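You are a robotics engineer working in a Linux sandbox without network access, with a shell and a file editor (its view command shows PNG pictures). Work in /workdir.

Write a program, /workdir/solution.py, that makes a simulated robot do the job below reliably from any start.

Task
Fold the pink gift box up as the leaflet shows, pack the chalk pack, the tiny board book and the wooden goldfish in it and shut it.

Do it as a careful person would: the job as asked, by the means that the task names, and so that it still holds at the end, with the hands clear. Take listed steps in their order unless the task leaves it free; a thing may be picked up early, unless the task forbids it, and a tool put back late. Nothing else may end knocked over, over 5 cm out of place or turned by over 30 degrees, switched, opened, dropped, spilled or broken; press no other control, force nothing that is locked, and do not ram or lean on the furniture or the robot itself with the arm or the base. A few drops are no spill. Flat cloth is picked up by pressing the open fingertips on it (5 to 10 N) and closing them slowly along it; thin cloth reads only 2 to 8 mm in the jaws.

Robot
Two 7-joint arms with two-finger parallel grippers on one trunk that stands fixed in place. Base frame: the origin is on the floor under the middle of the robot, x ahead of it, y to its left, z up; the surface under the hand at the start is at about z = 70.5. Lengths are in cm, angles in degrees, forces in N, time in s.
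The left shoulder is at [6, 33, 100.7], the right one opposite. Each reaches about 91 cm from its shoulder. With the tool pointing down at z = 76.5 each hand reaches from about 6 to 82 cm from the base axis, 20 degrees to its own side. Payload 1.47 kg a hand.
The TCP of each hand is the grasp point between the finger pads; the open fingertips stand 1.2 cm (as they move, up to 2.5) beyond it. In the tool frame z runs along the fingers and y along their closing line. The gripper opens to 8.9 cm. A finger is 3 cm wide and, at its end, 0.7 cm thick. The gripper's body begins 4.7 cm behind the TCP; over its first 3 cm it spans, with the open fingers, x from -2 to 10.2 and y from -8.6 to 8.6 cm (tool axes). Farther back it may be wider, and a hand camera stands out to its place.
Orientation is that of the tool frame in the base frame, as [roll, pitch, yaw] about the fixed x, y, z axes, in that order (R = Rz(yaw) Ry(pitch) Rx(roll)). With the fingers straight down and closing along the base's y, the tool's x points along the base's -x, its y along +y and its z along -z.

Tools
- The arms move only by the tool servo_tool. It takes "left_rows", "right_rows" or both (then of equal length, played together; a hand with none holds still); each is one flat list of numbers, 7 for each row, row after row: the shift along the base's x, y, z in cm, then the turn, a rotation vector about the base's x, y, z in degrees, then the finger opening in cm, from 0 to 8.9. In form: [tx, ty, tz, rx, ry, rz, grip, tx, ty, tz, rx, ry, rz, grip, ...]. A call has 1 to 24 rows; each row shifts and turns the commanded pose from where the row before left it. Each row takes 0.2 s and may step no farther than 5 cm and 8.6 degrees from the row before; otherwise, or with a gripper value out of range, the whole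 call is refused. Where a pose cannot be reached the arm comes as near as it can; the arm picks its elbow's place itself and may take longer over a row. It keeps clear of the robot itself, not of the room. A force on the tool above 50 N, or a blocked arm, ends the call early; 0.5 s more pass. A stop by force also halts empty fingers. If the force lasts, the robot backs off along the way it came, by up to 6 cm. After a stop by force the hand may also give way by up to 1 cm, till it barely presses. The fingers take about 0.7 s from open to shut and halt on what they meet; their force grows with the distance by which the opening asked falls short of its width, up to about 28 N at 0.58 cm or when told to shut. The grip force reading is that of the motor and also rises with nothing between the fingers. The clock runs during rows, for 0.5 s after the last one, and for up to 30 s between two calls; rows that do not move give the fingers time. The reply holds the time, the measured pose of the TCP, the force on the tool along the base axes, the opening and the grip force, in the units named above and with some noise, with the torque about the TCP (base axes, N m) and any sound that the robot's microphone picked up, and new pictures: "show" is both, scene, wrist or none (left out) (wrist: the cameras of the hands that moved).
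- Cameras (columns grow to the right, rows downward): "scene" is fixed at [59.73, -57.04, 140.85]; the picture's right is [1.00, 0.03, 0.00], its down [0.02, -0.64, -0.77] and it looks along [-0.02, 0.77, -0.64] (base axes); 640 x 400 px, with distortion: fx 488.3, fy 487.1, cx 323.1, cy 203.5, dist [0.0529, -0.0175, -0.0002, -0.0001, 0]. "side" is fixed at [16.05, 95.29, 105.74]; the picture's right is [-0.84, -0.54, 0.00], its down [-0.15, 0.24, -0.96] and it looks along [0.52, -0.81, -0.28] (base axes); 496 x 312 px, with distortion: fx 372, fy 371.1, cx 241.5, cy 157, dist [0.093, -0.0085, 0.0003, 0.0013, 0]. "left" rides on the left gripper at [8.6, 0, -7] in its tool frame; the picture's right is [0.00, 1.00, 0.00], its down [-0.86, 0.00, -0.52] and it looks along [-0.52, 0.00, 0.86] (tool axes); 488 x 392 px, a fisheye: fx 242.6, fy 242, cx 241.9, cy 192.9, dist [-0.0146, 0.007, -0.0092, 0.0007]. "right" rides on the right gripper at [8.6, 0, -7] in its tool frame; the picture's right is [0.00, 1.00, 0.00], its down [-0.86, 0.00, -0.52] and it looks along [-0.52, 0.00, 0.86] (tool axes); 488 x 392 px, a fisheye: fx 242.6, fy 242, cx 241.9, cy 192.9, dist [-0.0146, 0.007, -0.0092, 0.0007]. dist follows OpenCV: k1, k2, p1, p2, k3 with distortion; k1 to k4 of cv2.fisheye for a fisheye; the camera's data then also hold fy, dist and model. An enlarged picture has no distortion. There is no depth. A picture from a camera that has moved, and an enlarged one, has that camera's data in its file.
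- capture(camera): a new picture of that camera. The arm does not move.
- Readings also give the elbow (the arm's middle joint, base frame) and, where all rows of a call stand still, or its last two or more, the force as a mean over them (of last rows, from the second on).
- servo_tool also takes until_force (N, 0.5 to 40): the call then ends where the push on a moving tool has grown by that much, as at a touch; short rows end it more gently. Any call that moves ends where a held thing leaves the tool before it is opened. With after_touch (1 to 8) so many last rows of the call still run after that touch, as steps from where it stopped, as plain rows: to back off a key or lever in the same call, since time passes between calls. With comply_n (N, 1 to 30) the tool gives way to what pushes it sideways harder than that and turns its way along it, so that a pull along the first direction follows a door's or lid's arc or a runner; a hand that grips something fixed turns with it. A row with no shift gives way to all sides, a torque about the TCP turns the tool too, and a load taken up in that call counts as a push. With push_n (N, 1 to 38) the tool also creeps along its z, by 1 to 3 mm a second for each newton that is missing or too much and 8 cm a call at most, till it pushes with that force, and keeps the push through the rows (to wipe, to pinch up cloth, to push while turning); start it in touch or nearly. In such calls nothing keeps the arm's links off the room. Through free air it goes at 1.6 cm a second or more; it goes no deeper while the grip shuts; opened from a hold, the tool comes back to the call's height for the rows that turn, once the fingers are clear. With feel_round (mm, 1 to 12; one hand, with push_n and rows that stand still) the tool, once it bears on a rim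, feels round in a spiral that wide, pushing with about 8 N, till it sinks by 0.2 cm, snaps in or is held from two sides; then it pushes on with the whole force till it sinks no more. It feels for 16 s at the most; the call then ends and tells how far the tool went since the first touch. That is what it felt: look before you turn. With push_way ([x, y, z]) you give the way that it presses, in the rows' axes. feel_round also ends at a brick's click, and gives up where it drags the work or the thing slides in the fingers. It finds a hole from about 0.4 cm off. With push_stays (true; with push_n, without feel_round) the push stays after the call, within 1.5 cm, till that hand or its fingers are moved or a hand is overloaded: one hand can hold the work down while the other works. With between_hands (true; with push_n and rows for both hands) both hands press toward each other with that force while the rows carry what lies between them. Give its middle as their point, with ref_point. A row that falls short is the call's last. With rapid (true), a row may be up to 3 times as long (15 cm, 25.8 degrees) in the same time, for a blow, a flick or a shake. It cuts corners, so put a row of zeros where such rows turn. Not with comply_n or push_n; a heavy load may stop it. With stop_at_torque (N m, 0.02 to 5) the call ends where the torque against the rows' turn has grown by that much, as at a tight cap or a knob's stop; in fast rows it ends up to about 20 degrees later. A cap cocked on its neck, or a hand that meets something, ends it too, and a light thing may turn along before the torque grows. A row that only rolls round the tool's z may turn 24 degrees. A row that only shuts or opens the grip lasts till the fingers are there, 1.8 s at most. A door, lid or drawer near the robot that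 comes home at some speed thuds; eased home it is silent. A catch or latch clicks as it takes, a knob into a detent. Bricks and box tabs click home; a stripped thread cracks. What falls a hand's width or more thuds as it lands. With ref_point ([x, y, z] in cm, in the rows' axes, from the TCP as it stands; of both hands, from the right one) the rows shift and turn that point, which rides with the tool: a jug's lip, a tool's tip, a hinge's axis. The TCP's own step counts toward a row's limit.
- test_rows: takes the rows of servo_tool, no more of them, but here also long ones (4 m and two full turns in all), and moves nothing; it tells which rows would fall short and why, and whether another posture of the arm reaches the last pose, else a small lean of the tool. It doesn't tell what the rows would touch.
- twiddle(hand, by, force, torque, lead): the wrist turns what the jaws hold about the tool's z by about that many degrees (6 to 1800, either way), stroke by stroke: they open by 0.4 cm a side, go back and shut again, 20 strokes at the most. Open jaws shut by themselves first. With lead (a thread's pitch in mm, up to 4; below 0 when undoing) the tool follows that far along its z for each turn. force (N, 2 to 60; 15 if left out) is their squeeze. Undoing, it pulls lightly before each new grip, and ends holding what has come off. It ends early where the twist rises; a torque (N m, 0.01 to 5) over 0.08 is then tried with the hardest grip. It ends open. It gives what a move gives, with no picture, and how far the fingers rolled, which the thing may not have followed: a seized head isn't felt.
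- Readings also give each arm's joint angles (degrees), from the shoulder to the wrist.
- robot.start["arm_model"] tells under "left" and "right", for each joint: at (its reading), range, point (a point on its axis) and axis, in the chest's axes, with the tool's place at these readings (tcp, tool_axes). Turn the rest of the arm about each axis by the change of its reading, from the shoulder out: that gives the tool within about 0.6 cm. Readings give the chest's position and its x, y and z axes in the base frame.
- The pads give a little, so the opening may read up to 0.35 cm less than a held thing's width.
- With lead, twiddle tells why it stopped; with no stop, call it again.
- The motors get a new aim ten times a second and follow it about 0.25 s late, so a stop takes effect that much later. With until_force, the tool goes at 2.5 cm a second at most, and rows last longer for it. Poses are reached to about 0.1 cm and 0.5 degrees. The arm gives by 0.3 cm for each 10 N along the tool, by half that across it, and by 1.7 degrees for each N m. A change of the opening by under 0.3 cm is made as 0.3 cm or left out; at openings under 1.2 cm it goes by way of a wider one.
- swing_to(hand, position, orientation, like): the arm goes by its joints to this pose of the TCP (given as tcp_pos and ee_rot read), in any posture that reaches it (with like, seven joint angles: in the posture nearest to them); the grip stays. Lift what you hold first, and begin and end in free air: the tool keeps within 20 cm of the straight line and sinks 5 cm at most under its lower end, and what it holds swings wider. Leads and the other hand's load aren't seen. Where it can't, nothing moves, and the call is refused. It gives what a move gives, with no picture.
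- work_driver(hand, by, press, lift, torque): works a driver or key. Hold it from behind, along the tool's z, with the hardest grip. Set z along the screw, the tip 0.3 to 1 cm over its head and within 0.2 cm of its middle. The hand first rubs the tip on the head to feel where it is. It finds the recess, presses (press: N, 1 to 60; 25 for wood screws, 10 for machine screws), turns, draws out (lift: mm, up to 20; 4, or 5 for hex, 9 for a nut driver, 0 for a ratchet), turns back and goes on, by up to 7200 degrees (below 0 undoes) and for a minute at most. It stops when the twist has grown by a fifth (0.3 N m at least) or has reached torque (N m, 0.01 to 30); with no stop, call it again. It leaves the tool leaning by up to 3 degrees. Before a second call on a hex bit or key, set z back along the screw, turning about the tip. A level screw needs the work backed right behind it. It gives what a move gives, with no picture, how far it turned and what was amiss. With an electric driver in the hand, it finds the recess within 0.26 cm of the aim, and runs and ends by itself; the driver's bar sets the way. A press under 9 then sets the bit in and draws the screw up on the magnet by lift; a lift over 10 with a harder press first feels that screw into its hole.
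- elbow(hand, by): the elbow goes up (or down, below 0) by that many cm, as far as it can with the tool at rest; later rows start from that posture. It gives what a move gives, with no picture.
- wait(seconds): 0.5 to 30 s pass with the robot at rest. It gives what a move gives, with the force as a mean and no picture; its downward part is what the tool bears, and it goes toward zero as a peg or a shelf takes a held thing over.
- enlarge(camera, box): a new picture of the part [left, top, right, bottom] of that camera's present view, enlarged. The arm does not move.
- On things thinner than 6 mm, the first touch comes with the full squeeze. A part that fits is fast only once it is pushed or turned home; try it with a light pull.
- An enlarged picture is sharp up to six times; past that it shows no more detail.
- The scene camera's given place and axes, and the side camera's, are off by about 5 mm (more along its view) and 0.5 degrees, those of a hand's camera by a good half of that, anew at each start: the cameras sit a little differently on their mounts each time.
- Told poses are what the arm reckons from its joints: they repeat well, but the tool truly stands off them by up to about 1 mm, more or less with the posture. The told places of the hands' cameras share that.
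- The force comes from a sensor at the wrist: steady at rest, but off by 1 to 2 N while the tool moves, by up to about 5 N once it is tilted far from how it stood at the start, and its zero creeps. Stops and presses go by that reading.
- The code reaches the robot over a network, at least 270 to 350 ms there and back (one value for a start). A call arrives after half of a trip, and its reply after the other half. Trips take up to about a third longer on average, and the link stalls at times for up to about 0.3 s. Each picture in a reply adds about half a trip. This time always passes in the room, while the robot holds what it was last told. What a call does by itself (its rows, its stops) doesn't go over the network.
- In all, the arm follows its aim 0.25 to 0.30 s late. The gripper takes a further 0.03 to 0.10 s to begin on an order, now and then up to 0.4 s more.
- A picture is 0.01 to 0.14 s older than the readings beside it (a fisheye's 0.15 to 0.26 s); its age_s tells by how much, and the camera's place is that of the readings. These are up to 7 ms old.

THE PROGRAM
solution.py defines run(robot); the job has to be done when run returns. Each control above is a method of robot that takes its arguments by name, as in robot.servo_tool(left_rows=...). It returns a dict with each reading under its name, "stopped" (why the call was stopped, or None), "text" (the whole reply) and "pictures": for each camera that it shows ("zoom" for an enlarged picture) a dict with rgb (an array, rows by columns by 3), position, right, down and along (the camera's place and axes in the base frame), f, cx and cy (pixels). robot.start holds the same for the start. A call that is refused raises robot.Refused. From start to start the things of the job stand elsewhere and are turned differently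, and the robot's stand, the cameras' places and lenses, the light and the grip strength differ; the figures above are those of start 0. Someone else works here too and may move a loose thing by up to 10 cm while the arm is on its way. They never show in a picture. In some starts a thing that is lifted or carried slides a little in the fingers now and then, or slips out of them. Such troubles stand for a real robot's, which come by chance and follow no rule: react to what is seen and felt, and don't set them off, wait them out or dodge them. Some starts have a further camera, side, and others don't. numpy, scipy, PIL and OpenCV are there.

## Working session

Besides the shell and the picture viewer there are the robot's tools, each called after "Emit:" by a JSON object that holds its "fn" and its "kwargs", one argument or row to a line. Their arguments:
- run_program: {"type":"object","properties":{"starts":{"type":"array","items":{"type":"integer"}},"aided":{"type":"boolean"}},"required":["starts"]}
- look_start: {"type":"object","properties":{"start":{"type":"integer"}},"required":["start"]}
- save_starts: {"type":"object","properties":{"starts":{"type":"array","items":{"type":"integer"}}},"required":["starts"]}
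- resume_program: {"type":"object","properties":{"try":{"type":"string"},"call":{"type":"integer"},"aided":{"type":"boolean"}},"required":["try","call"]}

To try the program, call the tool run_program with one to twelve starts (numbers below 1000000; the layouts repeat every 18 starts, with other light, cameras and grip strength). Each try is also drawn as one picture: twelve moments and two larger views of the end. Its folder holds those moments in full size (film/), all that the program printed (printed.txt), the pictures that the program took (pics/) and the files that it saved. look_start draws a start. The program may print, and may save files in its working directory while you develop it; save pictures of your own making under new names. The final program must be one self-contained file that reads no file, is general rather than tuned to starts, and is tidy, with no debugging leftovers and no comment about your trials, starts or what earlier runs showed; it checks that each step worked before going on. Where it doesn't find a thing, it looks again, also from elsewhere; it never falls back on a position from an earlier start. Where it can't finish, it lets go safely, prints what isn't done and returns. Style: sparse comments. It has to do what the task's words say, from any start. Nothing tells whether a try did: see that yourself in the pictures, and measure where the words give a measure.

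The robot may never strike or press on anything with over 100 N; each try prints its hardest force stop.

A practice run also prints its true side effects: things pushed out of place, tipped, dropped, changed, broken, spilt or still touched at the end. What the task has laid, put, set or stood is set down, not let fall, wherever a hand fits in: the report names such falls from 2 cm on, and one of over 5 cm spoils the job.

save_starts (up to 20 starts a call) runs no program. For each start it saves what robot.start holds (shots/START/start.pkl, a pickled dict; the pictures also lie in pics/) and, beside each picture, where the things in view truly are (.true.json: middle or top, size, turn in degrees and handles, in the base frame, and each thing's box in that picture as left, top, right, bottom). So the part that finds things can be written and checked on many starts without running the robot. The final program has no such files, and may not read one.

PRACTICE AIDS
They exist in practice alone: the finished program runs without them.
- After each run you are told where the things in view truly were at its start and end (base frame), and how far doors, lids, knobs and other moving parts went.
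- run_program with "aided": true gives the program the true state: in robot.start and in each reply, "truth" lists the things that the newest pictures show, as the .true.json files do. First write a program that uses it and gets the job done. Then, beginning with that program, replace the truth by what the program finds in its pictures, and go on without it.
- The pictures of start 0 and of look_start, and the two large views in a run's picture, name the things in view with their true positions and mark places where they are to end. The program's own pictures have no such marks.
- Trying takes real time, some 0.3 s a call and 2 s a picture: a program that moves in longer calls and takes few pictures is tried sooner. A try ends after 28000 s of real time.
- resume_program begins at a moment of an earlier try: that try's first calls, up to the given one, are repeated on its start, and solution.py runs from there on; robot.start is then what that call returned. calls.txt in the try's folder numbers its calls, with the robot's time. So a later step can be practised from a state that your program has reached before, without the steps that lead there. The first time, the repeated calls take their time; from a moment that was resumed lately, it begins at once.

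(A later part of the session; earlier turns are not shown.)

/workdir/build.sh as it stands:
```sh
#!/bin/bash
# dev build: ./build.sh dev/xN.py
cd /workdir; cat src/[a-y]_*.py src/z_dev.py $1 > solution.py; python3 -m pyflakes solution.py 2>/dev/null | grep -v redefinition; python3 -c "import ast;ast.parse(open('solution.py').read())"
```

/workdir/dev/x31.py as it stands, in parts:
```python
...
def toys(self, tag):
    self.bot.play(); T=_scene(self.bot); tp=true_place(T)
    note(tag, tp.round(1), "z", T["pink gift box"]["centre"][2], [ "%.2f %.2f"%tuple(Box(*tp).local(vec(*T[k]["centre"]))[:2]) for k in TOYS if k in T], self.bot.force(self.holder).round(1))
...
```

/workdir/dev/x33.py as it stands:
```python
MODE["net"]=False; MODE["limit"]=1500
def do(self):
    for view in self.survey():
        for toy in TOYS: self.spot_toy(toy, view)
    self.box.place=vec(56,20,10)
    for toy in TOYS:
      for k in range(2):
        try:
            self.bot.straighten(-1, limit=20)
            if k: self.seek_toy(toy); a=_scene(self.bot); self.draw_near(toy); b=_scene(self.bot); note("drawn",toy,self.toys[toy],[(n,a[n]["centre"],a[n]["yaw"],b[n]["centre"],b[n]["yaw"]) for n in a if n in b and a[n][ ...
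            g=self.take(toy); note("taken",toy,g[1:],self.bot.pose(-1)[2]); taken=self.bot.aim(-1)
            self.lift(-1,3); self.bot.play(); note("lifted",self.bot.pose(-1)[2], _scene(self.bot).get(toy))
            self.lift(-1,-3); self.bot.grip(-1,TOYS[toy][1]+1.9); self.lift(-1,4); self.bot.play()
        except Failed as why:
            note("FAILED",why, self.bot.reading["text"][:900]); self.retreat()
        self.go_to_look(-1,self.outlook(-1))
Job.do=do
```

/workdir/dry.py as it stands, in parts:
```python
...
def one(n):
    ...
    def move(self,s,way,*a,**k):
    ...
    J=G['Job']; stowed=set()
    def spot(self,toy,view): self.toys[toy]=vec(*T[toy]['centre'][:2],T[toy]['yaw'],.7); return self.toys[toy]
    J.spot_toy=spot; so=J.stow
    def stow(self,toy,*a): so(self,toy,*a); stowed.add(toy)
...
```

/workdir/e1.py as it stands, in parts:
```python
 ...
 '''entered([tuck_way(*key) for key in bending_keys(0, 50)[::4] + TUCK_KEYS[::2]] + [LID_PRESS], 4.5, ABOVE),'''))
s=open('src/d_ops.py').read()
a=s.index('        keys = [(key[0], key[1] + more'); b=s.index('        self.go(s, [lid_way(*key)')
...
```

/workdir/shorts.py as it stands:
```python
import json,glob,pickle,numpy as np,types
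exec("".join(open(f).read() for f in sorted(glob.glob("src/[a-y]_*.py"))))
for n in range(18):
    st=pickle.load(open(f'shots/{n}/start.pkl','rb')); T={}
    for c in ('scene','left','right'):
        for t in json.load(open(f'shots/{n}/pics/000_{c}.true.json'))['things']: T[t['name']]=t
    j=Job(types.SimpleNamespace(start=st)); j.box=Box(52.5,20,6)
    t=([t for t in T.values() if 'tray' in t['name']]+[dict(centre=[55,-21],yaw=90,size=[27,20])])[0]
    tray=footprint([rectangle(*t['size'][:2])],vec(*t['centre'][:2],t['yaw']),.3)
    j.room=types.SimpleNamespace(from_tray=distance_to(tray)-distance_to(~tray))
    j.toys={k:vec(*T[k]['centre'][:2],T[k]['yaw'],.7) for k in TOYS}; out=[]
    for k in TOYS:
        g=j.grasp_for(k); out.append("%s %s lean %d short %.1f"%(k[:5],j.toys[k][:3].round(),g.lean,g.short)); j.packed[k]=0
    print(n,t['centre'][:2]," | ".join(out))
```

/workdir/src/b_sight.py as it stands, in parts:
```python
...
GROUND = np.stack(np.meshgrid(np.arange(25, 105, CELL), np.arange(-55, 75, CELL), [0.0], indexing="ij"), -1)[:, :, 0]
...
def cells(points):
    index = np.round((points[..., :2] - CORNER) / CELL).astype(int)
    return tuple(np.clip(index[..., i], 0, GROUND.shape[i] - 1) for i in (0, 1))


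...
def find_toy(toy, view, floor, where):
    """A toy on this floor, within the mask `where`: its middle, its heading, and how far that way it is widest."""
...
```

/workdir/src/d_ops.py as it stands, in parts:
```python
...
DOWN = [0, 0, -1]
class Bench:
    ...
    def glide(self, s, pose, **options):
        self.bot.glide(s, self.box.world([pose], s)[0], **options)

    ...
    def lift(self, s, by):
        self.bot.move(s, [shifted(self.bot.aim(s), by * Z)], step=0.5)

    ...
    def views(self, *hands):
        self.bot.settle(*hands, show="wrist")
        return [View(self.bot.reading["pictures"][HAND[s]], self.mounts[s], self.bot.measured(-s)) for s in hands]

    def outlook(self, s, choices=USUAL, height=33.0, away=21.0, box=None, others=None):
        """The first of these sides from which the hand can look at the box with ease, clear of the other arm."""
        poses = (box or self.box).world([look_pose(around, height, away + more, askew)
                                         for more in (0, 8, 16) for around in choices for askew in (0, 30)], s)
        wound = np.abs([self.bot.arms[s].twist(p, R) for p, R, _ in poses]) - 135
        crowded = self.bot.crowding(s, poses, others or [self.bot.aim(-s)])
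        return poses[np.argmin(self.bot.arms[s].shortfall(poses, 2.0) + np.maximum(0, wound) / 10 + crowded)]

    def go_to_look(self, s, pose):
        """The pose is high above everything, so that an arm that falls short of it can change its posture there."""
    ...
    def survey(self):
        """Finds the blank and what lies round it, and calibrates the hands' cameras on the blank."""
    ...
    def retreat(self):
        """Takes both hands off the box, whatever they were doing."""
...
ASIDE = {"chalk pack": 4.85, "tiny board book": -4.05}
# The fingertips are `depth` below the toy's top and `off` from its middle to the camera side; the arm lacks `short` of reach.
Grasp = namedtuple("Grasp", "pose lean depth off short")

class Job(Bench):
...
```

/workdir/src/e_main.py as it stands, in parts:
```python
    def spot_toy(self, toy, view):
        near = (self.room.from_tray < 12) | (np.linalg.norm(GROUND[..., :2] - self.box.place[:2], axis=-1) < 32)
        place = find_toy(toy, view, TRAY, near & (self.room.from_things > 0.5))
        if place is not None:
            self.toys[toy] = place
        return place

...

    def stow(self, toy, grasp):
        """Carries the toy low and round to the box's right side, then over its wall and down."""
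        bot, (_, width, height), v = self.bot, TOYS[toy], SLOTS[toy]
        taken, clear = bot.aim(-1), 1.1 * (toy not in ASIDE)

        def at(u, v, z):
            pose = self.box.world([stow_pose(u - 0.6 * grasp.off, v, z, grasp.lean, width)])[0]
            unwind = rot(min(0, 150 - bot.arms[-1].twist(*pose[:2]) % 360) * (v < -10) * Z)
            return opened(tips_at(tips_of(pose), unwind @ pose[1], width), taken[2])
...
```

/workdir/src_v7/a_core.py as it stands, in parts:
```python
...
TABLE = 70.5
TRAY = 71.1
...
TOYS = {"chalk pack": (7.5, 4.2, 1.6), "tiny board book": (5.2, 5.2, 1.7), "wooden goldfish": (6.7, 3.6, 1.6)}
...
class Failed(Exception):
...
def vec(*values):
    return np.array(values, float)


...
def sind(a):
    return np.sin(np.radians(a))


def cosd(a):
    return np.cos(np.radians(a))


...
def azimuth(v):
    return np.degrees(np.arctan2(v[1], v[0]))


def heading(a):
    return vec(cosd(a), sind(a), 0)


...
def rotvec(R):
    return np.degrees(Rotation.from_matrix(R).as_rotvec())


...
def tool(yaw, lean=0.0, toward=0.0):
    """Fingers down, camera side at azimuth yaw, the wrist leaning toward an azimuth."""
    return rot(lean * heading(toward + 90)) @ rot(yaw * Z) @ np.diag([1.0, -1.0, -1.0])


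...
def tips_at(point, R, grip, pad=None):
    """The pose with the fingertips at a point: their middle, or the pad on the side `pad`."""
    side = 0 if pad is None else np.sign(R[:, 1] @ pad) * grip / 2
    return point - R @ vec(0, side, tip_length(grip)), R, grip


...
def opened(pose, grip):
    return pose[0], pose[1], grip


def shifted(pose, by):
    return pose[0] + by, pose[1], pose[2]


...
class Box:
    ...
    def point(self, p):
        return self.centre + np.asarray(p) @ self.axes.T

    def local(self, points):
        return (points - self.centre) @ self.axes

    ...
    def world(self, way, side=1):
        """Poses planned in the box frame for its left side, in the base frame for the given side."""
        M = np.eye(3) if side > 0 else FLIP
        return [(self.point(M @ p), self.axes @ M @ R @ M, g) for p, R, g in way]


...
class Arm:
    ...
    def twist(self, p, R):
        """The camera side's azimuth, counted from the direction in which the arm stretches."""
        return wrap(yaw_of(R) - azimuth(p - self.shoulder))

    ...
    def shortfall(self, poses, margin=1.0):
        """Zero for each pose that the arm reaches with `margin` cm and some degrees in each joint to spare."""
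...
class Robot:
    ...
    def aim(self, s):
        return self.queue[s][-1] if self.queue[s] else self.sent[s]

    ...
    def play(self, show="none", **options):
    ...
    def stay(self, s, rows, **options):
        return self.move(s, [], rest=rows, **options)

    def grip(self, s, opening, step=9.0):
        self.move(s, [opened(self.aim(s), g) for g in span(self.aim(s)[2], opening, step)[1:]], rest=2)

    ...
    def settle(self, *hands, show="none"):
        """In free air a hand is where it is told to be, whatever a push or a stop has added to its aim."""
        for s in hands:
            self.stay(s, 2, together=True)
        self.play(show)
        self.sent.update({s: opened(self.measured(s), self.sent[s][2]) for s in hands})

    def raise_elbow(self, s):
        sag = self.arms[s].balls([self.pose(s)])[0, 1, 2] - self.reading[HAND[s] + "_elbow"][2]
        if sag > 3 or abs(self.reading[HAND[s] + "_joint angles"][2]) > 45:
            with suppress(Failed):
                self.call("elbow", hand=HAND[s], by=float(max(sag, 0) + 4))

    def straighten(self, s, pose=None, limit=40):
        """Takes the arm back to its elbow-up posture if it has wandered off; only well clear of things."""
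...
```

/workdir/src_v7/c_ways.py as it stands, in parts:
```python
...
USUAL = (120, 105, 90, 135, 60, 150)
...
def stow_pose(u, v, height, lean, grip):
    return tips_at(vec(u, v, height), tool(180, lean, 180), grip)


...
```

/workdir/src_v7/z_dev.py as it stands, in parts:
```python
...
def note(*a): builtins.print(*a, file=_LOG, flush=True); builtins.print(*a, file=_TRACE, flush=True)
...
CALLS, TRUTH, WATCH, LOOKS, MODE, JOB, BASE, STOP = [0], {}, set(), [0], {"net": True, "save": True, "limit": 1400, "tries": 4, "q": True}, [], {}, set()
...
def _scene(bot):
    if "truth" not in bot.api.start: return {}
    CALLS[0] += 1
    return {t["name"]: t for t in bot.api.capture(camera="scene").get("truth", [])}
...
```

Emit:
{"fn": "run_program", "kwargs": {
  "starts": [1013,1016],
  "aided": true
}}

```text
start 1013: the program ran to its end; ended at 68 s after 30 calls; force stops 0; side effects: none; picture: runs/083_start1013/film.png
truly, at the start (base frame, cm): pink gift box middle [63.4, 33.1, 70.6], turned -81.0 degrees; chalk pack middle [66.7, -10.1, 71.9], turned 81.0 degrees; pink gift box inside top [63.8, 33.2, 70.8], turned -81.0 degrees; tiny board book middle [72.0, 0.3, 71.9], turned 98.0 degrees; wooden goldfish middle [75.5, -11.1, 71.9], turned 94.0 degrees; pink gift box left front ear middle [53.7, 42.6, 70.6], turned to -0.0 degrees (shut 90.0, open 0.0); pink gift box front wall middle [55.3, 31.9, 70.6], turned to 0.0 degrees (shut 90.0, open 0.0); pink gift box left outer wall middle [61.7, 44.7, 70.6], turned to -0.0 degrees (shut 90.0, open 0.0); pink gift box left wall top middle [61.2, 47.9, 70.6], turned to 0.0 degrees (shut 90.0, open 0.0); pink gift box left inner wall middle [60.7, 51.1, 70.6], turned to 0.0 degrees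 (shut 90.0, open 0.0); pink gift box right front ear middle [57.0, 21.1, 70.6], turned to -0.0 degrees (shut 90.0, open 0.0); pink gift box left back ear middle [69.9, 45.0, 70.6], turned to 0.0 degrees (shut 90.0, open 0.0); pink gift box back wall middle [71.7, 34.3, 70.6], turned to -0.0 degrees (shut 90.0, open 0.0); pink gift box right outer wall middle [65.2, 21.5, 70.6], turned to -0.0 degrees (shut 90.0, open 0.0); pink gift box right wall top middle [65.6, 18.3, 70.6], turned to 0.0 degrees (shut 90.0, open 0.0); pink gift box right back ear middle [73.1, 23.6, 70.6], turned to 0.0 degrees (shut 90.0, open 0.0)
truly, at the end (base frame, cm): pink gift box middle [63.4, 33.1, 70.6], turned -81.0 degrees; chalk pack middle [65.6, -12.8, 71.9], turned 82.0 degrees; pink gift box inside top [63.8, 33.2, 70.8], turned -81.0 degrees; tiny board book middle [72.0, 0.3, 71.9], turned 98.0 degrees; wooden goldfish middle [75.5, -11.1, 71.9], turned 94.0 degrees; wooden play tray middle [71.7, -4.2, 71.2], turned 86.0 degrees; middle birch drawer middle [68.1, -17.8, 59.1], slid to 0.0 (shut 0.0, open 30.4); blue cylinder block middle [90.8, -9.3, 72.4], turned -73.0 degrees; green hexagon block middle [90.8, -19.9, 72.4], turned -39.0 degrees; pink gift box left front ear middle [53.7, 42.6, 70.6], turned to -0.0 degrees (shut 90.0, open 0.0); yellow triangle block middle [93.5, -14.3, 72.4], turned -56.0 degrees; pink gift box left outer wall middle [61.7, 44.7, 70.6], turned to -0.0 degrees (shut 90.0, open 0.0); pink gift box right inner wall middle [66.1, 15.1, 70.6], turned to 0.0 degrees (shut 90.0, open 0.0); blue stacking ring middle [88.5, 3.0, 71.4], turned -90.0 degrees; pink gift box left wall top middle [61.2, 47.9, 70.6], turned to 0.0 degrees (shut 90.0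, open 0.0); pink gift box front wall middle [55.3, 31.9, 70.6], turned to 0.0 degrees (shut 90.0, open 0.0)
truly, parts that move: pink gift box left front ear turns from 90 (shut) to 0 (open) degrees: -0 at the start, -0 to -0 on the way, -0 at the end; pink gift box front wall turns from 90 (shut) to 0 (open) degrees: 0 at the start, 0 to 0 on the way, 0 at the end; pink gift box left outer wall turns from 90 (shut) to 0 (open) degrees: -0 at the start, -0 to -0 on the way, -0 at the end; pink gift box left wall top turns from 90 (shut) to 0 (open) degrees: 0 at the start, 0 to 0 on the way, 0 at the end; pink gift box left inner wall turns from 90 (shut) to 0 (open) degrees: 0 at the start, 0 to 0 on the way, 0 at the end; pink gift box right front ear turns from 90 (shut) to 0 (open) degrees: -0 at the start, -0 to -0 on the way, -0 at the end; pink gift box left back ear turns from 90 (shut) to 0 (open) degrees: 0 at the start, 0 to 0 on the way, 0 at the end; pink gift box back wall turns from 90 (shut) to 0 (open) degrees: -0 at the start, -0 to -0 on the way, -0 at the end

start 1016: the program ran to its end; ended at 68 s after 31 calls; force stops 0; side effects: none; picture: runs/083_start1016/film.png
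truly, at the start (base frame, cm): pink gift box middle [57.3, 31.6, 70.6], turned -106.0 degrees; chalk pack middle [65.3, -3.4, 71.9], turned -94.0 degrees; pink gift box inside top [57.7, 31.5, 70.8], turned -106.0 degrees; tiny board book middle [60.8, -14.2, 71.9], turned -77.0 degrees; wooden goldfish middle [56.4, -3.1, 71.9], turned -81.0 degrees; pink gift box front wall middle [49.3, 33.8, 70.6], turned to 0.0 degrees (shut 90.0, open 0.0); wooden play tray middle [60.7, -9.7, 71.2], turned -89.0 degrees; pink gift box left front ear middle [52.4, 44.3, 70.6], turned to -0.0 degrees (shut 90.0, open 0.0); pink gift box right front ear middle [46.5, 23.4, 70.6], turned to -0.0 degrees (shut 90.0, open 0.0); pink gift box left outer wall middle [60.5, 42.9, 70.6], turned to -0.0 degrees (shut 90.0, open 0.0); pink gift box right outer wall middle [54.1, 20.3, 70.6], turned to -0.0 degrees (shut 90.0, open 0.0); pink gift box back wall middle [65.3, 29.3, 70.6], turned to -0.0 degrees (shut 90.0, open 0.0); pink gift box left wall top middle [61.3, 46.0, 70.6], turned to 0.0 degrees (shut 90.0, open 0.0); pink gift box right wall top middle [53.2, 17.2, 70.6], turned to 0.0 degrees (shut 90.0, open 0.0); pink gift box left back ear middle [68.1, 39.8, 70.6], turned to 0.0 degrees (shut 90.0, open 0.0); pink gift box left inner wall middle [62.2, 49.1, 70.6], turned to 0.0 degrees (shut 90.0, open 0.0)
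truly, at the end (base frame, cm): pink gift box middle [57.3, 31.6, 70.6], turned -106.0 degrees; chalk pack middle [64.1, -5.9, 71.9], turned -94.0 degrees; pink gift box inside top [57.7, 31.5, 70.8], turned -106.0 degrees; tiny board book middle [60.8, -14.2, 71.9], turned -77.0 degrees; wooden goldfish middle [56.4, -3.1, 71.9], turned -81.0 degrees; wooden play tray middle [60.7, -9.7, 71.2], turned -89.0 degrees; blue cylinder block middle [80.8, -9.3, 72.4], turned -73.0 degrees; blue stacking ring middle [78.5, 3.0, 71.4], turned -90.0 degrees; red cube block middle [83.0, -4.0, 72.1], turned -90.0 degrees; yellow triangle block middle [83.5, -14.3, 72.4], turned -56.0 degrees; middle birch drawer middle [58.1, -17.8, 59.1], slid to 0.0 (shut 0.0, open 30.4); green hexagon block middle [80.8, -19.9, 72.4], turned -39.0 degrees; pink gift box right inner wall middle [52.4, 14.1, 70.6], turned to 0.0 degrees (shut 90.0, open 0.0); pink gift box right lid wing middle [70.5, 17.7, 70.6], turned to 0.0 degrees (shut 90.0, open 0.0); pink gift box right back ear middle [62.2, 18.9, 70.6], turned to 0.0 degrees (shut 90.0, open 0.0); pink gift box right wall top middle [53.2, 17.2, 70.6], turned to 0.0 degrees (shut 90.0, open 0.0)
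truly, parts that move: pink gift box front wall turns from 90 (shut) to 0 (open) degrees: 0 at the start, 0 to 0 on the way, 0 at the end; pink gift box left front ear turns from 90 (shut) to 0 (open) degrees: -0 at the start, -0 to -0 on the way, -0 at the end; pink gift box right front ear turns from 90 (shut) to 0 (open) degrees: -0 at the start, -0 to -0 on the way, -0 at the end; pink gift box left outer wall turns from 90 (shut) to 0 (open) degrees: -0 at the start, -0 to -0 on the way, -0 at the end; pink gift box right outer wall turns from 90 (shut) to 0 (open) degrees: -0 at the start, -0 to -0 on the way, -0 at the end; pink gift box back wall turns from 90 (shut) to 0 (open) degrees: -0 at the start, -0 to -0 on the way, -0 at the end; pink gift box left wall top turns from 90 (shut) to 0 (open) degrees: 0 at the start, 0 to 0 on the way, 0 at the end; pink gift box right wall top turns from 90 (shut) to 0 (open) degrees: 0 at the start, 0 to 0 on the way, 0 at the end
```

```bash
cd /workdir; for s in 1013 1016; do cut -c1-260 runs/083_start$s/log.txt; done; grep -n "draw_near" runs/083_start1013/trace.txt | cut -c1-200
```

```text
   swing 2 survey/look_from:1052 left [ 62  -1 -63   0   1   0  -1]
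   swing 8 survey/look_from:1052 left [ 40  -1 -41   0   2   0  -1]
calibrate 0.000 [63.27 32.92  8.53] err [-0.13 -0.18 -0.02] [-0.15 -0.04 -0.34  0.28 -0.13 -0.23] [ 0.18  0.29  0.25 -0.17  0.1  -0.06] 2.7s []
survey edge 51.0 tray [71.75 -4.   87.    0.64] things cm2 354.25
  toy wooden goldfish n 4 [ 75.12 -11.25  90.     0.5 ] ([75.5, -11.1, 71.9], 94)
taken chalk pack (10, np.float64(1.0021629157329115), np.float64(0.0), np.float64(0.0)) 4.21
lifted 4.21 {'name': 'chalk pack', 'centre': [66.7, -10.1, 74.9], 'size': [7.5, 4.2, 1.6], 'yaw': 82.0, 'tilt': 0, 'foot_top_z': [74.1, 75.7]}
Traceback (most recent call last):
  File "solution.py", line 1941, in run
    try: RESUME and _resume(robot); _run(robot)
                                    ~~~~^^^^^^^
  File "solution.py", line 1794, in run
    job.do()
    ~~~~~~^^
  File "solution.py", line 1954, in do
    if k: self.seek_toy(toy); a=_scene(self.bot); self.draw_near(toy); b=_scene(self.bot); note("drawn",toy,self.toys[toy],[(n,a[n]["centre"],a[n]["yaw"],b[n]["centre"],b[n]["yaw"]) for n in a if n in b and a[n]["centre"]!=b[n]["centre"]])
                                                                                                                                                                                                               ~~~~^^^^^^^^^^
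KeyError: 'centre'

END n 30 t 67.7
   swing 3 survey/look_from:1052 left [-44   0  44   0   0   0   0]
   swing 9 survey/look_from:1052 left [-48  -2  50   0  -5  -1   3]
calibrate 0.000 [ 57.44  31.65 -15.62] err [0.14 0.05 0.22] [-0.15  0.04 -0.43  0.08 -0.1  -0.15] [ 0.04  0.13 -0.1  -0.37  0.23 -0.11] 2.7s []
survey edge 41.25 tray [61.   -9.25 90.    0.64] things cm2 804.625
taken chalk pack (10, np.float64(1.0021629157329115), np.float64(0.0), np.float64(0.0)) 4.21
lifted 4.21 {'name': 'chalk pack', 'centre': [65.6, -3.4, 74.9], 'size': [7.5, 4.2, 1.6], 'yaw': -94.0, 'tilt': 0, 'foot_top_z': [74.1, 75.7]}
Traceback (most recent call last):
  File "solution.py", line 1941, in run
    try: RESUME and _resume(robot); _run(robot)
                                    ~~~~^^^^^^^
  File "solution.py", line 1794, in run
    job.do()
    ~~~~~~^^
  File "solution.py", line 1954, in do
    if k: self.seek_toy(toy); a=_scene(self.bot); self.draw_near(toy); b=_scene(self.bot); note("drawn",toy,self.toys[toy],[(n,a[n]["centre"],a[n]["yaw"],b[n]["centre"],b[n]["yaw"]) for n in a if n in b and a[n]["centre"]!=b[n]["centre"]])
                                                                                                                                                                                                               ~~~~^^^^^^^^^^
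KeyError: 'centre'

END n 31 t 67.8
31:     24 t57 draw_near:1587 R9 [  4.99 -31.69   7.47] F[0 0 0] w0.00 q[25,32,-4,112,8,11,84]   
32:     25 t59 draw_near:1589 R3 [  5.06 -31.67   4.04] F[0 0 0] w0.00 q[24,37,-2,112,8,7,83]   
33:     26 t62 draw_near:1589 R9 [  5.02 -31.68   2.28] F[0 0 0] w0.00 q[23,39,-2,111,9,5,83] {'until_force': 3} STOP 
34:     27 t63 draw_near:1590 R3 [  5.07 -31.67   2.27] F[-2  0  4] w0.00 q[23,39,-2,111,9,5,83] {'push_n': 4}  
35:     28 t65 draw_near:1591 R7 [  3.45 -34.23   2.3 ] F[1 0 4] w0.00 q[19,37,0,116,9,2,80] {'push_n': 4}  
36:     29 t68 draw_near:1593 R8 [  3.34 -34.23   4.96] F[0 0 0] w0.00 q[20,33,0,117,9,5,80]   
45:    if k: self.seek_toy(toy); a=_scene(self.bot); self.draw_near(toy); b=_scene(self.bot); note("drawn",toy,self.toys[toy],[(n,a[n]["centre"],a[n]["yaw"],b[n]["centre"],b[n]["yaw"]) for n in a if n
```

```bash
cd /workdir; sed -i 's/for n in a if n in b and a\[n\]\["centre"\]!=b/for n in a if n in b and "centre" in a[n] and "yaw" in a[n] and a[n]["centre"]!=b/; s/    for toy in TOYS:\n      for k/XX/' dev/x33.py; python - <<'E'
s=open('/workdir/dev/x33.py').read()
s=s.replace("    for toy in TOYS:\n      for k in range(2):","    for toy in list(TOYS)[::-1][:2]:\n      for k in ((0,0,1) if 'fish' in toy else (0,1)):")
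open('/workdir/dev/x33.py','w').write(s)
E
./build.sh dev/x33.py
```

```text
(no output)
```

Emit:
{"fn": "run_program", "kwargs": {
  "starts": [1013],
  "aided": true
}}

```text
start 1013: the program ran to its end; ended at 233 s after 104 calls; force stops 0; side effects: none; picture: runs/084_start1013/film.png
truly, at the start (base frame, cm): pink gift box middle [63.4, 33.1, 70.6], turned -81.0 degrees; chalk pack middle [66.7, -10.1, 71.9], turned 81.0 degrees; pink gift box inside top [63.8, 33.2, 70.8], turned -81.0 degrees; tiny board book middle [72.0, 0.3, 71.9], turned 98.0 degrees; wooden goldfish middle [75.5, -11.1, 71.9], turned 94.0 degrees; pink gift box left front ear middle [53.7, 42.6, 70.6], turned to -0.0 degrees (shut 90.0, open 0.0); pink gift box front wall middle [55.3, 31.9, 70.6], turned to 0.0 degrees (shut 90.0, open 0.0); pink gift box left outer wall middle [61.7, 44.7, 70.6], turned to -0.0 degrees (shut 90.0, open 0.0); pink gift box left wall top middle [61.2, 47.9, 70.6], turned to 0.0 degrees (shut 90.0, open 0.0); pink gift box left inner wall middle [60.7, 51.1, 70.6], turned to 0.0 degrees (shut 90.0, open 0.0); pink gift box right front ear middle [57.0, 21.1, 70.6], turned to -0.0 degrees (shut 90.0, open 0.0); pink gift box left back ear middle [69.9, 45.0, 70.6], turned to 0.0 degrees (shut 90.0, open 0.0); pink gift box back wall middle [71.7, 34.3, 70.6], turned to -0.0 degrees (shut 90.0, open 0.0); pink gift box right outer wall middle [65.2, 21.5, 70.6], turned to -0.0 degrees (shut 90.0, open 0.0); pink gift box right wall top middle [65.6, 18.3, 70.6], turned to 0.0 degrees (shut 90.0, open 0.0); pink gift box right back ear middle [73.1, 23.6, 70.6], turned to 0.0 degrees (shut 90.0, open 0.0)
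truly, at the end (base frame, cm): pink gift box middle [63.4, 33.1, 70.6], turned -81.0 degrees; chalk pack middle [66.7, -10.2, 71.9], turned 81.0 degrees; pink gift box inside top [63.8, 33.2, 70.8], turned -81.0 degrees; tiny board book middle [66.7, -0.9, 71.9], turned 98.0 degrees; wooden goldfish middle [72.2, -6.7, 71.9], turned 95.0 degrees; pink gift box left front ear middle [53.7, 42.6, 70.6], turned to -0.0 degrees (shut 90.0, open 0.0); pink gift box left outer wall middle [61.7, 44.7, 70.6], turned to -0.0 degrees (shut 90.0, open 0.0); pink gift box left wall top middle [61.2, 47.9, 70.6], turned to 0.0 degrees (shut 90.0, open 0.0); pink gift box front wall middle [55.3, 31.9, 70.6], turned to 0.0 degrees (shut 90.0, open 0.0); pink gift box left inner wall middle [60.7, 51.1, 70.6], turned to 0.0 degrees (shut 90.0, open 0.0); pink gift box right front ear middle [57.0, 21.1, 70.6], turned to -0.0 degrees (shut 90.0, open 0.0); pink gift box left back ear middle [69.9, 45.0, 70.6], turned to 0.0 degrees (shut 90.0, open 0.0); pink gift box back wall middle [71.7, 34.3, 70.6], turned to -0.0 degrees (shut 90.0, open 0.0); pink gift box right inner wall middle [66.1, 15.1, 70.6], turned to 0.0 degrees (shut 90.0, open 0.0); pink gift box right wall top middle [65.6, 18.3, 70.6], turned to 0.0 degrees (shut 90.0, open 0.0); pink gift box right outer wall middle [65.2, 21.5, 70.6], turned to -0.0 degrees (shut 90.0, open 0.0)
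truly, parts that move: pink gift box left front ear turns from 90 (shut) to 0 (open) degrees: -0 at the start, -0 to -0 on the way, -0 at the end; pink gift box front wall turns from 90 (shut) to 0 (open) degrees: 0 at the start, 0 to 0 on the way, 0 at the end; pink gift box left outer wall turns from 90 (shut) to 0 (open) degrees: -0 at the start, -0 to -0 on the way, -0 at the end; pink gift box left wall top turns from 90 (shut) to 0 (open) degrees: 0 at the start, 0 to 0 on the way, 0 at the end; pink gift box left inner wall turns from 90 (shut) to 0 (open) degrees: 0 at the start, 0 to 0 on the way, 0 at the end; pink gift box right front ear turns from 90 (shut) to 0 (open) degrees: -0 at the start, -0 to -0 on the way, -0 at the end; pink gift box left back ear turns from 90 (shut) to 0 (open) degrees: 0 at the start, 0 to 0 on the way, 0 at the end; pink gift box back wall turns from 90 (shut) to 0 (open) degrees: -0 at the start, -0 to -0 on the way, -0 at the end
```

```bash
cd /workdir; cut -c1-300 runs/084_start1013/log.txt
```

```text
   swing 2 survey/look_from:1052 left [ 62  -1 -63   0   1   0  -1]
   swing 8 survey/look_from:1052 left [ 40  -1 -40   0   2   0  -1]
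calibrate 0.000 [63.29 32.92  8.53] err [-0.11 -0.18 -0.02] [-0.12 -0.   -0.35  0.31 -0.14 -0.23] [ 0.15  0.29  0.23 -0.16  0.13 -0.05] 2.8s []
survey edge 51.0 tray [71.75 -4.   87.    0.64] things cm2 354.0625
taken wooden goldfish (20, np.float64(0.4327677706789301), np.float64(-1.1799179075789519), np.float64(0.0)) 3.59
lifted 3.59 {'name': 'wooden goldfish', 'centre': [75.5, -11.1, 74.9], 'size': [6.7, 3.6, 1.6], 'yaw': 94.0, 'tilt': 0, 'foot_top_z': [74.1, 75.7]}
taken wooden goldfish (20, np.float64(0.4327677706789301), np.float64(-1.1745482007305819), np.float64(0.0)) 3.59
lifted 3.59 {'name': 'wooden goldfish', 'centre': [75.5, -11.1, 74.9], 'size': [6.7, 3.6, 1.6], 'yaw': 94.0, 'tilt': 0, 'foot_top_z': [74.1, 75.7]}
  toy wooden goldfish n 31 [ 75.25 -11.5   90.     0.41] ([75.6, -11.1, 71.9], 94)
drawn wooden goldfish [ 73.21 -13.7   90.     0.41] [('chalk pack', [66.7, -10.1, 71.9], 81.0, [66.6, -10.1, 71.9], 81.0), ('tiny board book', [72.0, 0.3, 71.9], 98.0, [72.0, 0.2, 71.9], 98.0), ('wooden goldfish', [75.6, -11.1, 71.9], 94.0, [72.2, -6.7, 71.9], 95.0), ('wooden play tray', [71.7, -4.2
  toy wooden goldfish n 41 [72.   -7.12 90.    0.64] ([72.2, -6.7, 71.9], 95)
FAILED the fingers don't get hold of the wooden goldfish t: 153.0
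left_tcp_pos: [56.77, 40.53, 99.52]
left_ee_rot: [-179.9, 18.0, 129.0]
left_wrist_force: [0.5, 0.1, 0.2]
left_moment: [0.0, 0.05, -0.02]
left_grip_width: 8.89
left_gripper_force: 0.1
left_joint angles: [-30.5, 1.9, 15.9, 113.2, 18.7, 58.9, 105.5]
left_elbow: [11.91, 34.8, 129.81]
right_tcp_pos: [72.02, -6.38, 75.09]
right_ee_rot: [179.9, 9.7, -90.2]
right_wrist_force: [-0.4, -0.2, 0.9]
right_moment: [0.0, 0.0, 0.0]
right_grip_width: 5.19
right_gripper_force: 0.1
right_joint angles: [20.7, 63.5, -2.5, 55.7, 13.4, 58.3, 103.0]
right_elbow: [32.81, -23.1, 109.09]
right joints allow a turn about the tool's z of: [80.0, -300.0]
chest position: [0.01, -0.02, 100.69]
chest axes: [[1.0, 0.0, 0.0], [0.0, 1.0, 0.0], [0.0, 0.0, 1.0]]
stopped in row 6 (right hand): the force on the tool changed by as much as was asked; the commanded pose now lies on the row's line, as far along as the tool 
   ! 72 retreat/back_off/leave:1010 ['right hand out of reach, approached as far as the arm can: row 8 (row 8: the arm is stretched; short by 1.2 cm and 0.0 degrees)']
taken tiny board book (20, np.float64(0.7327677706789301), np.float64(-0.35000000000000003), np.float64(0.017773925003892257)) 5.19
lifted 5.19 {'name': 'tiny board book', 'centre': [72.0, 0.3, 74.9], 'size': [5.2, 5.2, 1.7], 'yaw': 98.0, 'tilt': 0, 'foot_top_z': [74.1, 75.8]}
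drawn tiny board book [66.59 -1.08 97.13 -0.  ] [('tiny board book', [72.0, 0.2, 71.9], 98.0, [66.7, -0.9, 71.9], 98.0)]
taken tiny board book (10, np.float64(1.0021629157329115), np.float64(0.0), np.float64(0.0)) 5.19
lifted 5.19 {'name': 'tiny board book', 'centre': [66.7, -0.9, 74.9], 'size': [5.2, 5.2, 1.7], 'yaw': 98.0, 'tilt': 0, 'foot_top_z': [74.1, 75.8]}
END n 104 t 233.1
```

```bash
cd /workdir; sed -n '/toy wooden goldfish n 31/,/FAILED/p' runs/084_start1013/trace.txt | cut -c1-190 | head -60; ls runs/084_start1013/pics | tr '\n' ' '; cat runs/084_start1013/printed.txt
```

```text
  toy wooden goldfish n 31 [ 75.25 -11.5   90.     0.41] ([75.6, -11.1, 71.9], 94)
     33 t84 draw_near:1587 R9 [ 13.59 -34.31   7.72] F[0 0 1] w0.00 q[21,45,-4,90,7,21,85]   
     34 t86 draw_near:1589 R3 [ 13.5  -34.25   4.03] F[0 0 0] w0.00 q[20,49,-3,89,6,17,86]   
     35 t88 draw_near:1589 R9 [ 13.46 -34.26   1.96] F[0 0 0] w0.00 q[20,51,-2,89,6,15,86] {'until_force': 3}  
     36 t90 draw_near:1590 R3 [ 13.53 -34.29   1.33] F[0 0 0] w0.00 q[20,52,-2,88,6,15,86] {'push_n': 4}  
     37 t92 draw_near:1591 R7 [ 11.36 -36.     0.7 ] F[1 2 4] w0.00 q[17,49,-1,96,6,10,83] {'push_n': 4}  
     38 t95 draw_near:1593 R8 [ 11.09 -36.17   3.24] F[0 0 0] w0.00 q[18,45,-2,97,6,13,84]   
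drawn wooden goldfish [ 73.21 -13.7   90.     0.41] [('chalk pack', [66.7, -10.1, 71.9], 81.0, [66.6, -10.1, 71.9], 81.0), ('tiny board book', [72.0, 0.3, 71.9], 98.0, [72.0, 0.2, 71.9], 98.
     40 t97 take:1607 R5 [ 11.23 -35.81   7.94] F[0 0 0] w6.01 q[14,56,-1,60,12,62,98]   
     41 t98 take/views:1018 R2 [ 11.2  -35.78   7.87] F[0 0 0] w6.01 q[14,56,-1,60,12,62,98]   
  toy wooden goldfish n 41 [72.   -7.12 90.    0.64] ([72.2, -6.7, 71.9], 95)
     42 t100 take:1607 R3 [ 11.12 -28.93   7.89] F[0 0 0] w6.01 q[20,58,-1,57,12,63,104]   
     43 t101 take/views:1018 R2 [ 11.12 -28.93   7.89] F[0 0 0] w6.01 q[20,58,-1,57,12,63,104]   
  toy wooden goldfish n 43 [72.   -6.88 90.    0.85] ([72.2, -6.7, 71.9], 95)
     44 t104 take:1618 R3 [ 11.23 -28.44   3.84] F[0 0 0] w5.23 q[20,62,-1,57,12,59,103]   
     45 t106 take:1618 R6 [ 11.27 -28.45   2.38] F[-1  0  1] w5.23 q[20,64,-1,56,12,58,103] {'until_force': 5} STOP 
     46 t108 take:1607 R7 [ 11.17 -28.45   7.85] F[0 0 0] w5.97 q[20,58,-1,57,12,62,104]   
     47 t109 take/views:1018 R2 [ 11.17 -28.46   7.8 ] F[0 0 0] w5.97 q[20,58,-1,57,12,62,104]   
  toy wooden goldfish n 47 [72.   -6.88 90.    0.9 ] ([72.2, -6.7, 71.9], 95)
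     48 t112 take:1618 R3 [ 11.28 -28.34   3.92] F[0 0 0] w5.23 q[20,62,-1,57,13,59,103]   
     49 t114 take:1618 R6 [ 11.33 -28.4    2.4 ] F[0 0 0] w5.23 q[20,63,-1,56,13,58,103] {'until_force': 5} STOP 
     50 t116 take:1607 R7 [ 11.14 -28.46   7.8 ] F[0 0 0] w6.01 q[20,59,-2,56,12,63,104]   
     51 t118 take/views:1018 R2 [ 11.15 -28.45   7.79] F[0 0 0] w6.01 q[20,59,-2,56,12,63,104]   
  toy wooden goldfish n 51 [72.   -6.88 90.    0.88] ([72.2, -6.7, 71.9], 95)
     52 t120 take:1618 R3 [ 11.19 -28.35   3.89] F[0 0 0] w5.26 q[20,61,-1,57,13,59,103]   
     53 t122 take:1618 R6 [ 11.26 -28.4    2.39] F[0 0 0] w5.26 q[20,63,-1,56,13,58,103] {'until_force': 5} STOP 
     54 t124 take:1607 R7 [ 11.25 -28.36   7.98] F[-1  0  0] w6.01 q[20,58,-2,56,12,63,104]   
     55 t125 take/views:1018 R2 [ 11.22 -28.38   7.85] F[0 0 0] w6.01 q[20,58,-2,56,12,63,104]   
  toy wooden goldfish n 55 [72.   -6.88 90.    0.9 ] ([72.2, -6.7, 71.9], 95)
     56 t128 take:1618 R3 [ 11.18 -28.35   3.82] F[0 0 0] w5.19 q[20,62,-2,57,13,59,103]   
     57 t130 take:1618 R6 [ 11.27 -28.4    2.39] F[-1  0  1] w5.23 q[20,64,-2,56,13,58,103] {'until_force': 5} STOP 
     58 t132 take:1607 R7 [ 11.24 -28.46   7.84] F[0 0 0] w6.01 q[20,58,-2,57,13,62,104]   
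     59 t133 take/views:1018 R2 [ 11.24 -28.45   7.79] F[0 0 0] w6.01 q[20,58,-2,57,13,62,104]   
  toy wooden goldfish n 59 [72.   -6.88 90.    0.91] ([72.2, -6.7, 71.9], 95)
     60 t135 take:1618 R3 [ 11.23 -28.31   3.9 ] F[0 0 0] w5.30 q[20,62,-2,56,13,60,103]   
     61 t137 take:1618 R6 [ 11.25 -28.3    2.37] F[0 0 1] w5.30 q[20,64,-2,56,13,58,103] {'until_force': 5} STOP 
     62 t140 take:1607 R7 [ 11.2  -28.48   7.85] F[-1  0  0] w6.01 q[21,58,-2,56,13,63,104]   
     63 t141 take/views:1018 R2 [ 11.17 -28.48   7.84] F[0 0 0] w6.01 q[20,58,-2,56,13,63,104]   
  toy wooden goldfish n 63 [72.   -6.88 90.    0.85] ([72.2, -6.7, 71.9], 95)
     64 t143 take:1618 R3 [ 11.27 -28.41   3.87] F[0 0 0] w5.26 q[20,62,-2,57,13,59,102]   
     65 t145 take:1618 R6 [ 11.32 -28.44   2.4 ] F[0 0 1] w5.26 q[20,63,-2,56,13,58,102] {'until_force': 5} STOP 
     66 t147 take:1607 R7 [ 11.14 -28.45   7.87] F[0 0 0] w6.01 q[20,58,-2,57,13,62,103]   
     67 t149 take/views:1018 R2 [ 11.13 -28.46   7.83] F[0 0 0] w6.01 q[20,58,-2,57,13,62,103]   
  toy wooden goldfish n 67 [72.   -6.88 90.    0.94] ([72.2, -6.7, 71.9], 95)
     68 t151 take:1618 R3 [ 11.32 -28.36   3.91] F[0 0 0] w5.19 q[21,62,-3,56,13,60,103]   
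     69 t153 take:1618 R6 [ 11.26 -28.39   2.38] F[0 0 1] w5.19 q[21,64,-2,56,13,58,103] {'until_force': 5} STOP 
FAILED the fingers don't get hold of the wooden goldfish t: 153.0
000_left.json 000_left.png 000_right.json 000_right.png 000_scene.json 000_scene.png 000_side.json 000_side.png 005_left.json 005_left.png 005_right.json 005_right.png 008_left.json 008_left.png 008_right.json 008_right.png 013_left.json 013_left.png 013_right.json 013_right.png 014_scene.json 014_scene.png 017_right.json 017_right.png 023_scene.json 023_scene.png 028_right.json 028_right.png 035_scene.json 035_scene.png 041_right.json 041_right.png 042_scene.json 042_scene.png 051_scene.json 051_scene.png 053_right.json 053_right.png 056_right.json 056_right.png 061_right.json 061_right.png 066_right.json 066_right.png 072_right.json 072_right.png 077_right.json 077_right.png 082_right.json 082_right.png 087_right.json 087_right.png 098_right.json 098_right.png 100_right.json 100_right.png 106_scene.json 106_scene.png 111_right.json 111_right.png 112_scene.json 112_scene.png 120_scene.json 120_scene.png 122_right.json 122_right.png 128_scene.json 128_scene.png 
```

```bash
cd /workdir; python - <<'E'
import re
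p='src/e_main.py'; s=open(p).read()
a=s.index("    def spot_toy("); b=s.index("    def stow(")
new='''    def spot_toys(self, view):
        """Notes where the toys lie that aren't packed yet; returns those that the picture shows."""
        near = (self.room.from_tray < 12) | (np.linalg.norm(GROUND[..., :2] - self.box.place[:2], axis=-1) < 32)
        found = {toy: find_toy(toy, view, TRAY, near & (self.room.from_things > 0.5)) for toy in TOYS if toy not in self.packed}
        found = {toy: place for toy, place in found.items() if place is not None}
        self.toys |= found
        return found

    def seek_toy(self, toy):
        """Looks where the toy was last, then over the tray and on the way to the box."""
        tray, beside = self.room.tray[:2], self.box.point(-18 * V)[:2]
        last, behind = self.toys.get(toy, tray)[:2], (180, 200, 160)
        for spot, choices in ((last, USUAL), (last, behind), (tray, USUAL), (beside, USUAL), (beside, behind),
                              (tray + (10, 0), behind), (tray - (0, 12), behind), (self.box.place[:2], behind)):
            self.go_to_look(-1, self.outlook(-1, choices, box=Box(*spot, 0)))
            if toy in self.spot_toys(*self.views(-1)):
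                return
        raise Failed("the %s isn't to be seen" % toy)

    def top_of(self, toy):
        place = self.toys[toy]
        return vec(*place[:2], (TRAY if self.room.from_tray[cells(place)] < 0 else TABLE) + TOYS[toy][2])

    def near_others(self, toy, points, wanted):
        """By how much the points lack the wanted distance from the other toys that aren't packed yet."""
        gaps = [(np.abs(Box(*place[:3]).local(points)) - np.divide(TOYS[name], 2))[:, :2].max(1).min()
                for name, place in self.toys.items() if name != toy and name not in self.packed]
        return sum(max(0, wanted - gap) for gap in gaps)

    def grasp_for(self, toy):
        """The best grasp across the toy where it is widest; the hand leans toward its camera side only."""
        (length, width, _), (yaw, widest), arm = TOYS[toy], self.toys[toy][2:], self.bot.arms[-1]
        body = np.array([(10.4, 0, -8), (0, 8.6, -6), (0, -8.6, -6), (0, 0, -20)])
        fingers = np.array([(x, y * (width / 2 + 1.6), 2.2) for x in (-1.5, 0, 1.5) for y in (1, -1)])
        options = []
        for lean in (10, 20):
            depth = 1.28 - 1.6 * sind(lean) - 0.3 * (toy not in ASIDE)
            for side in yaw + np.arange(0, 360, 90 if length == width else 180):
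                off = widest * cosd(side - yaw) * (toy not in ASIDE) - 0.035 * (lean - 10)
                pose = tips_at(self.top_of(toy) + off * heading(side) - depth * Z, tool(side, lean, side), width)
                near_box = np.maximum(0, ((8, 15, 24) - np.abs(self.box.local(pose[0] + body @ pose[1].T))).min(1)).max()
                short = arm.shortfall([pose, shifted(pose, 6 * Z)] + self.box.world([stow_pose(0.9, 0, 1.2, lean, width)]))
                lack = short[:2].max() + self.near_others(toy, pose[0] + fingers @ pose[1].T, 0.3)
                turned = np.linalg.norm(rotvec(pose[1] @ self.bot.aim(-1)[1].T)) > 30
                effort = 0.25 * turned + lean / 100 + abs(arm.twist(*pose[:2]) - 60) / 2000
                options.append((2 * lack + short[2] + near_box + effort, Grasp(pose, lean, depth, off, lack)))
        return min(options, key=lambda option: option[0])[1]

    def draw_clear(self, toy):
        """A toy that lies too far off, or too near to another, is drawn to a better spot under the fingertips."""
        self.seek_toy(toy)
        bot, arm, top = self.bot, self.bot.arms[-1], self.top_of(toy)

        def cost(spot):
            off_rim = self.room.from_tray[cells(spot)] * np.sign(self.room.from_tray[cells(top)])
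            crowded = self.near_others(toy, spot[None], 6) + 2 * self.near_others(toy, (spot + top)[None] / 2, 3.5)
            near_box = max(0, 22 - np.linalg.norm(spot - self.box.centre))
            return crowded + 2 * max(0, 5 - off_rim) + near_box + 0.7 * max(72, np.linalg.norm(spot - arm.shoulder))

        goal = min((top + far * heading(a) for far in (3, 5.5) for a in range(0, 360, 15)), key=cost)
        near = azimuth(arm.shoulder - top)
        poses = [tips_at(top + 0.3 * Z, tool(near + 90, lean, near), 0.0) for lean in (0, 12, 25)]
        pose = poses[np.argmin(arm.shortfall([shifted(pose, 5 * Z) for pose in poses], 3.0))]
        bot.glide(-1, shifted(pose, 5 * Z))
        bot.raise_elbow(-1)
        bot.move(-1, [shifted(pose, 1.5 * Z)], step=1.5)
        if bot.move(-1, [shifted(pose, -Z)], step=0.25, until_force=3):
            bot.stay(-1, 3, push_n=4, push_way=DOWN)
            bot.move(-1, [shifted(bot.aim(-1), goal - top)], step=0.5, rest=1, push_n=4, push_way=DOWN)
            self.toys[toy][:2] = goal[:2]
        self.lift(-1, 3)
        bot.settle(-1)

    def take(self, toy):
        """Where glare hides the toy from close above, a fresh look from afar has to do."""
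        bot, width, sought, misses = self.bot, TOYS[toy][1], toy not in self.toys, 0
        if sought:
            self.seek_toy(toy)
        for turn in range(10):
            if misses > 1 or turn % 2 == 0 and self.grasp_for(toy).lack > 0.2:
                self.draw_clear(toy)
                misses = 0
            bot.glide(-1, opened(shifted(self.grasp_for(toy).pose, 6 * Z), width + 2.4))
            bot.raise_elbow(-1)
            sought = toy not in self.spot_toys(*self.views(-1)) and not sought
            if sought:
                self.seek_toy(toy)
                continue
            grasp = self.grasp_for(toy)
            pose = grasp.pose
            if np.linalg.norm(pose[0] + 6 * Z - bot.aim(-1)[0]) > 1.2 or np.linalg.norm(rotvec(pose[1] @ bot.aim(-1)[1].T)) > 12:
                continue
            wide = opened(pose, width + 1.7)
            bot.move(-1, [shifted(wide, 2.2 * Z)], step=1.5)
            if bot.move(-1, [wide], step=0.4, until_force=5):
                self.lift(-1, 0.2)
            short = (bot.aim(-1)[0] - pose[0])[2]
            if short < 0.8:
                bot.grip(-1, width - 0.6, step=0.5)
                if abs(bot.pose(-1)[2] - width + 0.1) < 0.42:
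                    return grasp._replace(depth=grasp.depth - short)
                bot.grip(-1, min(8.9, max(width, bot.pose(-1)[2]) + 1.7))
            self.lift(-1, 2)
            misses += 1
        raise Failed("the fingers don't get hold of the " + toy)

'''
s=s[:a]+new+s[b:]
s=s.replace('''            for toy in TOYS:
                self.spot_toy(toy, view)
''','''            self.spot_toys(view)
''')
open(p,'w').write(s)
p='src/d_ops.py'; s=open(p).read()
s=s.replace('''to the camera side; the arm lacks `short` of reach.
Grasp = namedtuple("Grasp", "pose lean depth off short")''','''to the camera side; `lack` is of reach and room.
Grasp = namedtuple("Grasp", "pose lean depth off lack")''')
open(p,'w').write(s)
p='dry.py'; s=open(p).read()
s=s.replace("""    def spot(self,toy,view): self.toys[toy]=vec(*T[toy]['centre'][:2],T[toy]['yaw'],.7); return self.toys[toy]
    J.spot_toy=spot;""","""    def spot(self,view): self.toys={toy:vec(*T[toy]['centre'][:2],T[toy]['yaw'],.7) for toy in TOYS}; return self.toys
    J.spot_toys=spot;""")
open(p,'w').write(s)
E
sed -i 's/g.short/g.lack/' shorts.py; python shorts.py | grep -v "0.0 |.*0.0 |.*0.0$"; grep -n "spot_toy(" -r src dry.py
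cat > dev/x34.py <<'E'
MODE["net"]=False; MODE["limit"]=1500
def where(self):
    a=_scene(self.bot); return {n[:6]:(*a[n]["centre"][:2],a[n]["yaw"]) for n in a if n in TOYS or "tray" in n}
def do(self):
    for view in self.survey(): self.spot_toys(view)
    self.box.place=vec(56,24,10)
    for toy,other in (("chalk pack","tiny board book"),("tiny board book","wooden goldfish")):
      for k in (0,1):
        try:
            self.bot.straighten(-1, limit=20); note("before",where(self))
            g=self.take(toy); note("taken",toy,np.array(g[1:]),self.bot.pose(-1)[2],where(self)); taken=self.bot.aim(-1)
            self.lift(-1,3); self.bot.play()
            if k==0:
                o=self.toys[other]; y=taken[1][:,1]*(1,1,0); d=vec(*(o[:2]-self.toys[toy][:2]),0); y=y*np.sign(y@d)
                # lay it 0.9 cm beside the other toy, and close-push the rest
                goal=vec(*o[:2],0)-y*(TOYS[toy][1]/2+TOYS[other][1]/2+2.2); by=goal-vec(*self.toys[toy][:2],0)
                self.bot.move(-1,[shifted(self.bot.aim(-1),by)],step=1.5); self.toys[toy][:2]=goal[:2]
                self.bot.move(-1,[shifted(self.bot.aim(-1),-3*Z)],step=.3,until_force=3); self.bot.grip(-1,TOYS[toy][1]+.6); self.lift(-1,3)
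                self.bot.grip(-1,0); self.bot.move(-1,[shifted(self.bot.aim(-1),-.5*Z)]); self.bot.move(-1,[shifted(self.bot.aim(-1),-3*Z)],step=.25,until_force=3)
                self.bot.move(-1,[shifted(self.bot.aim(-1),1.7*y)],step=.4,rest=2,push_n=4,push_way=DOWN); self.lift(-1,4); self.bot.settle(-1)
            else:
                self.lift(-1,-3); self.bot.grip(-1,TOYS[toy][1]+1.2); self.lift(-1,4); self.bot.play()
        except Failed as why:
            note("FAILED",why, self.bot.reading["text"][:100]); self.retreat()
        self.go_to_look(-1,self.outlook(-1))
Job.do=do
E
./build.sh dev/x34.py
```

```text
(no output)
```

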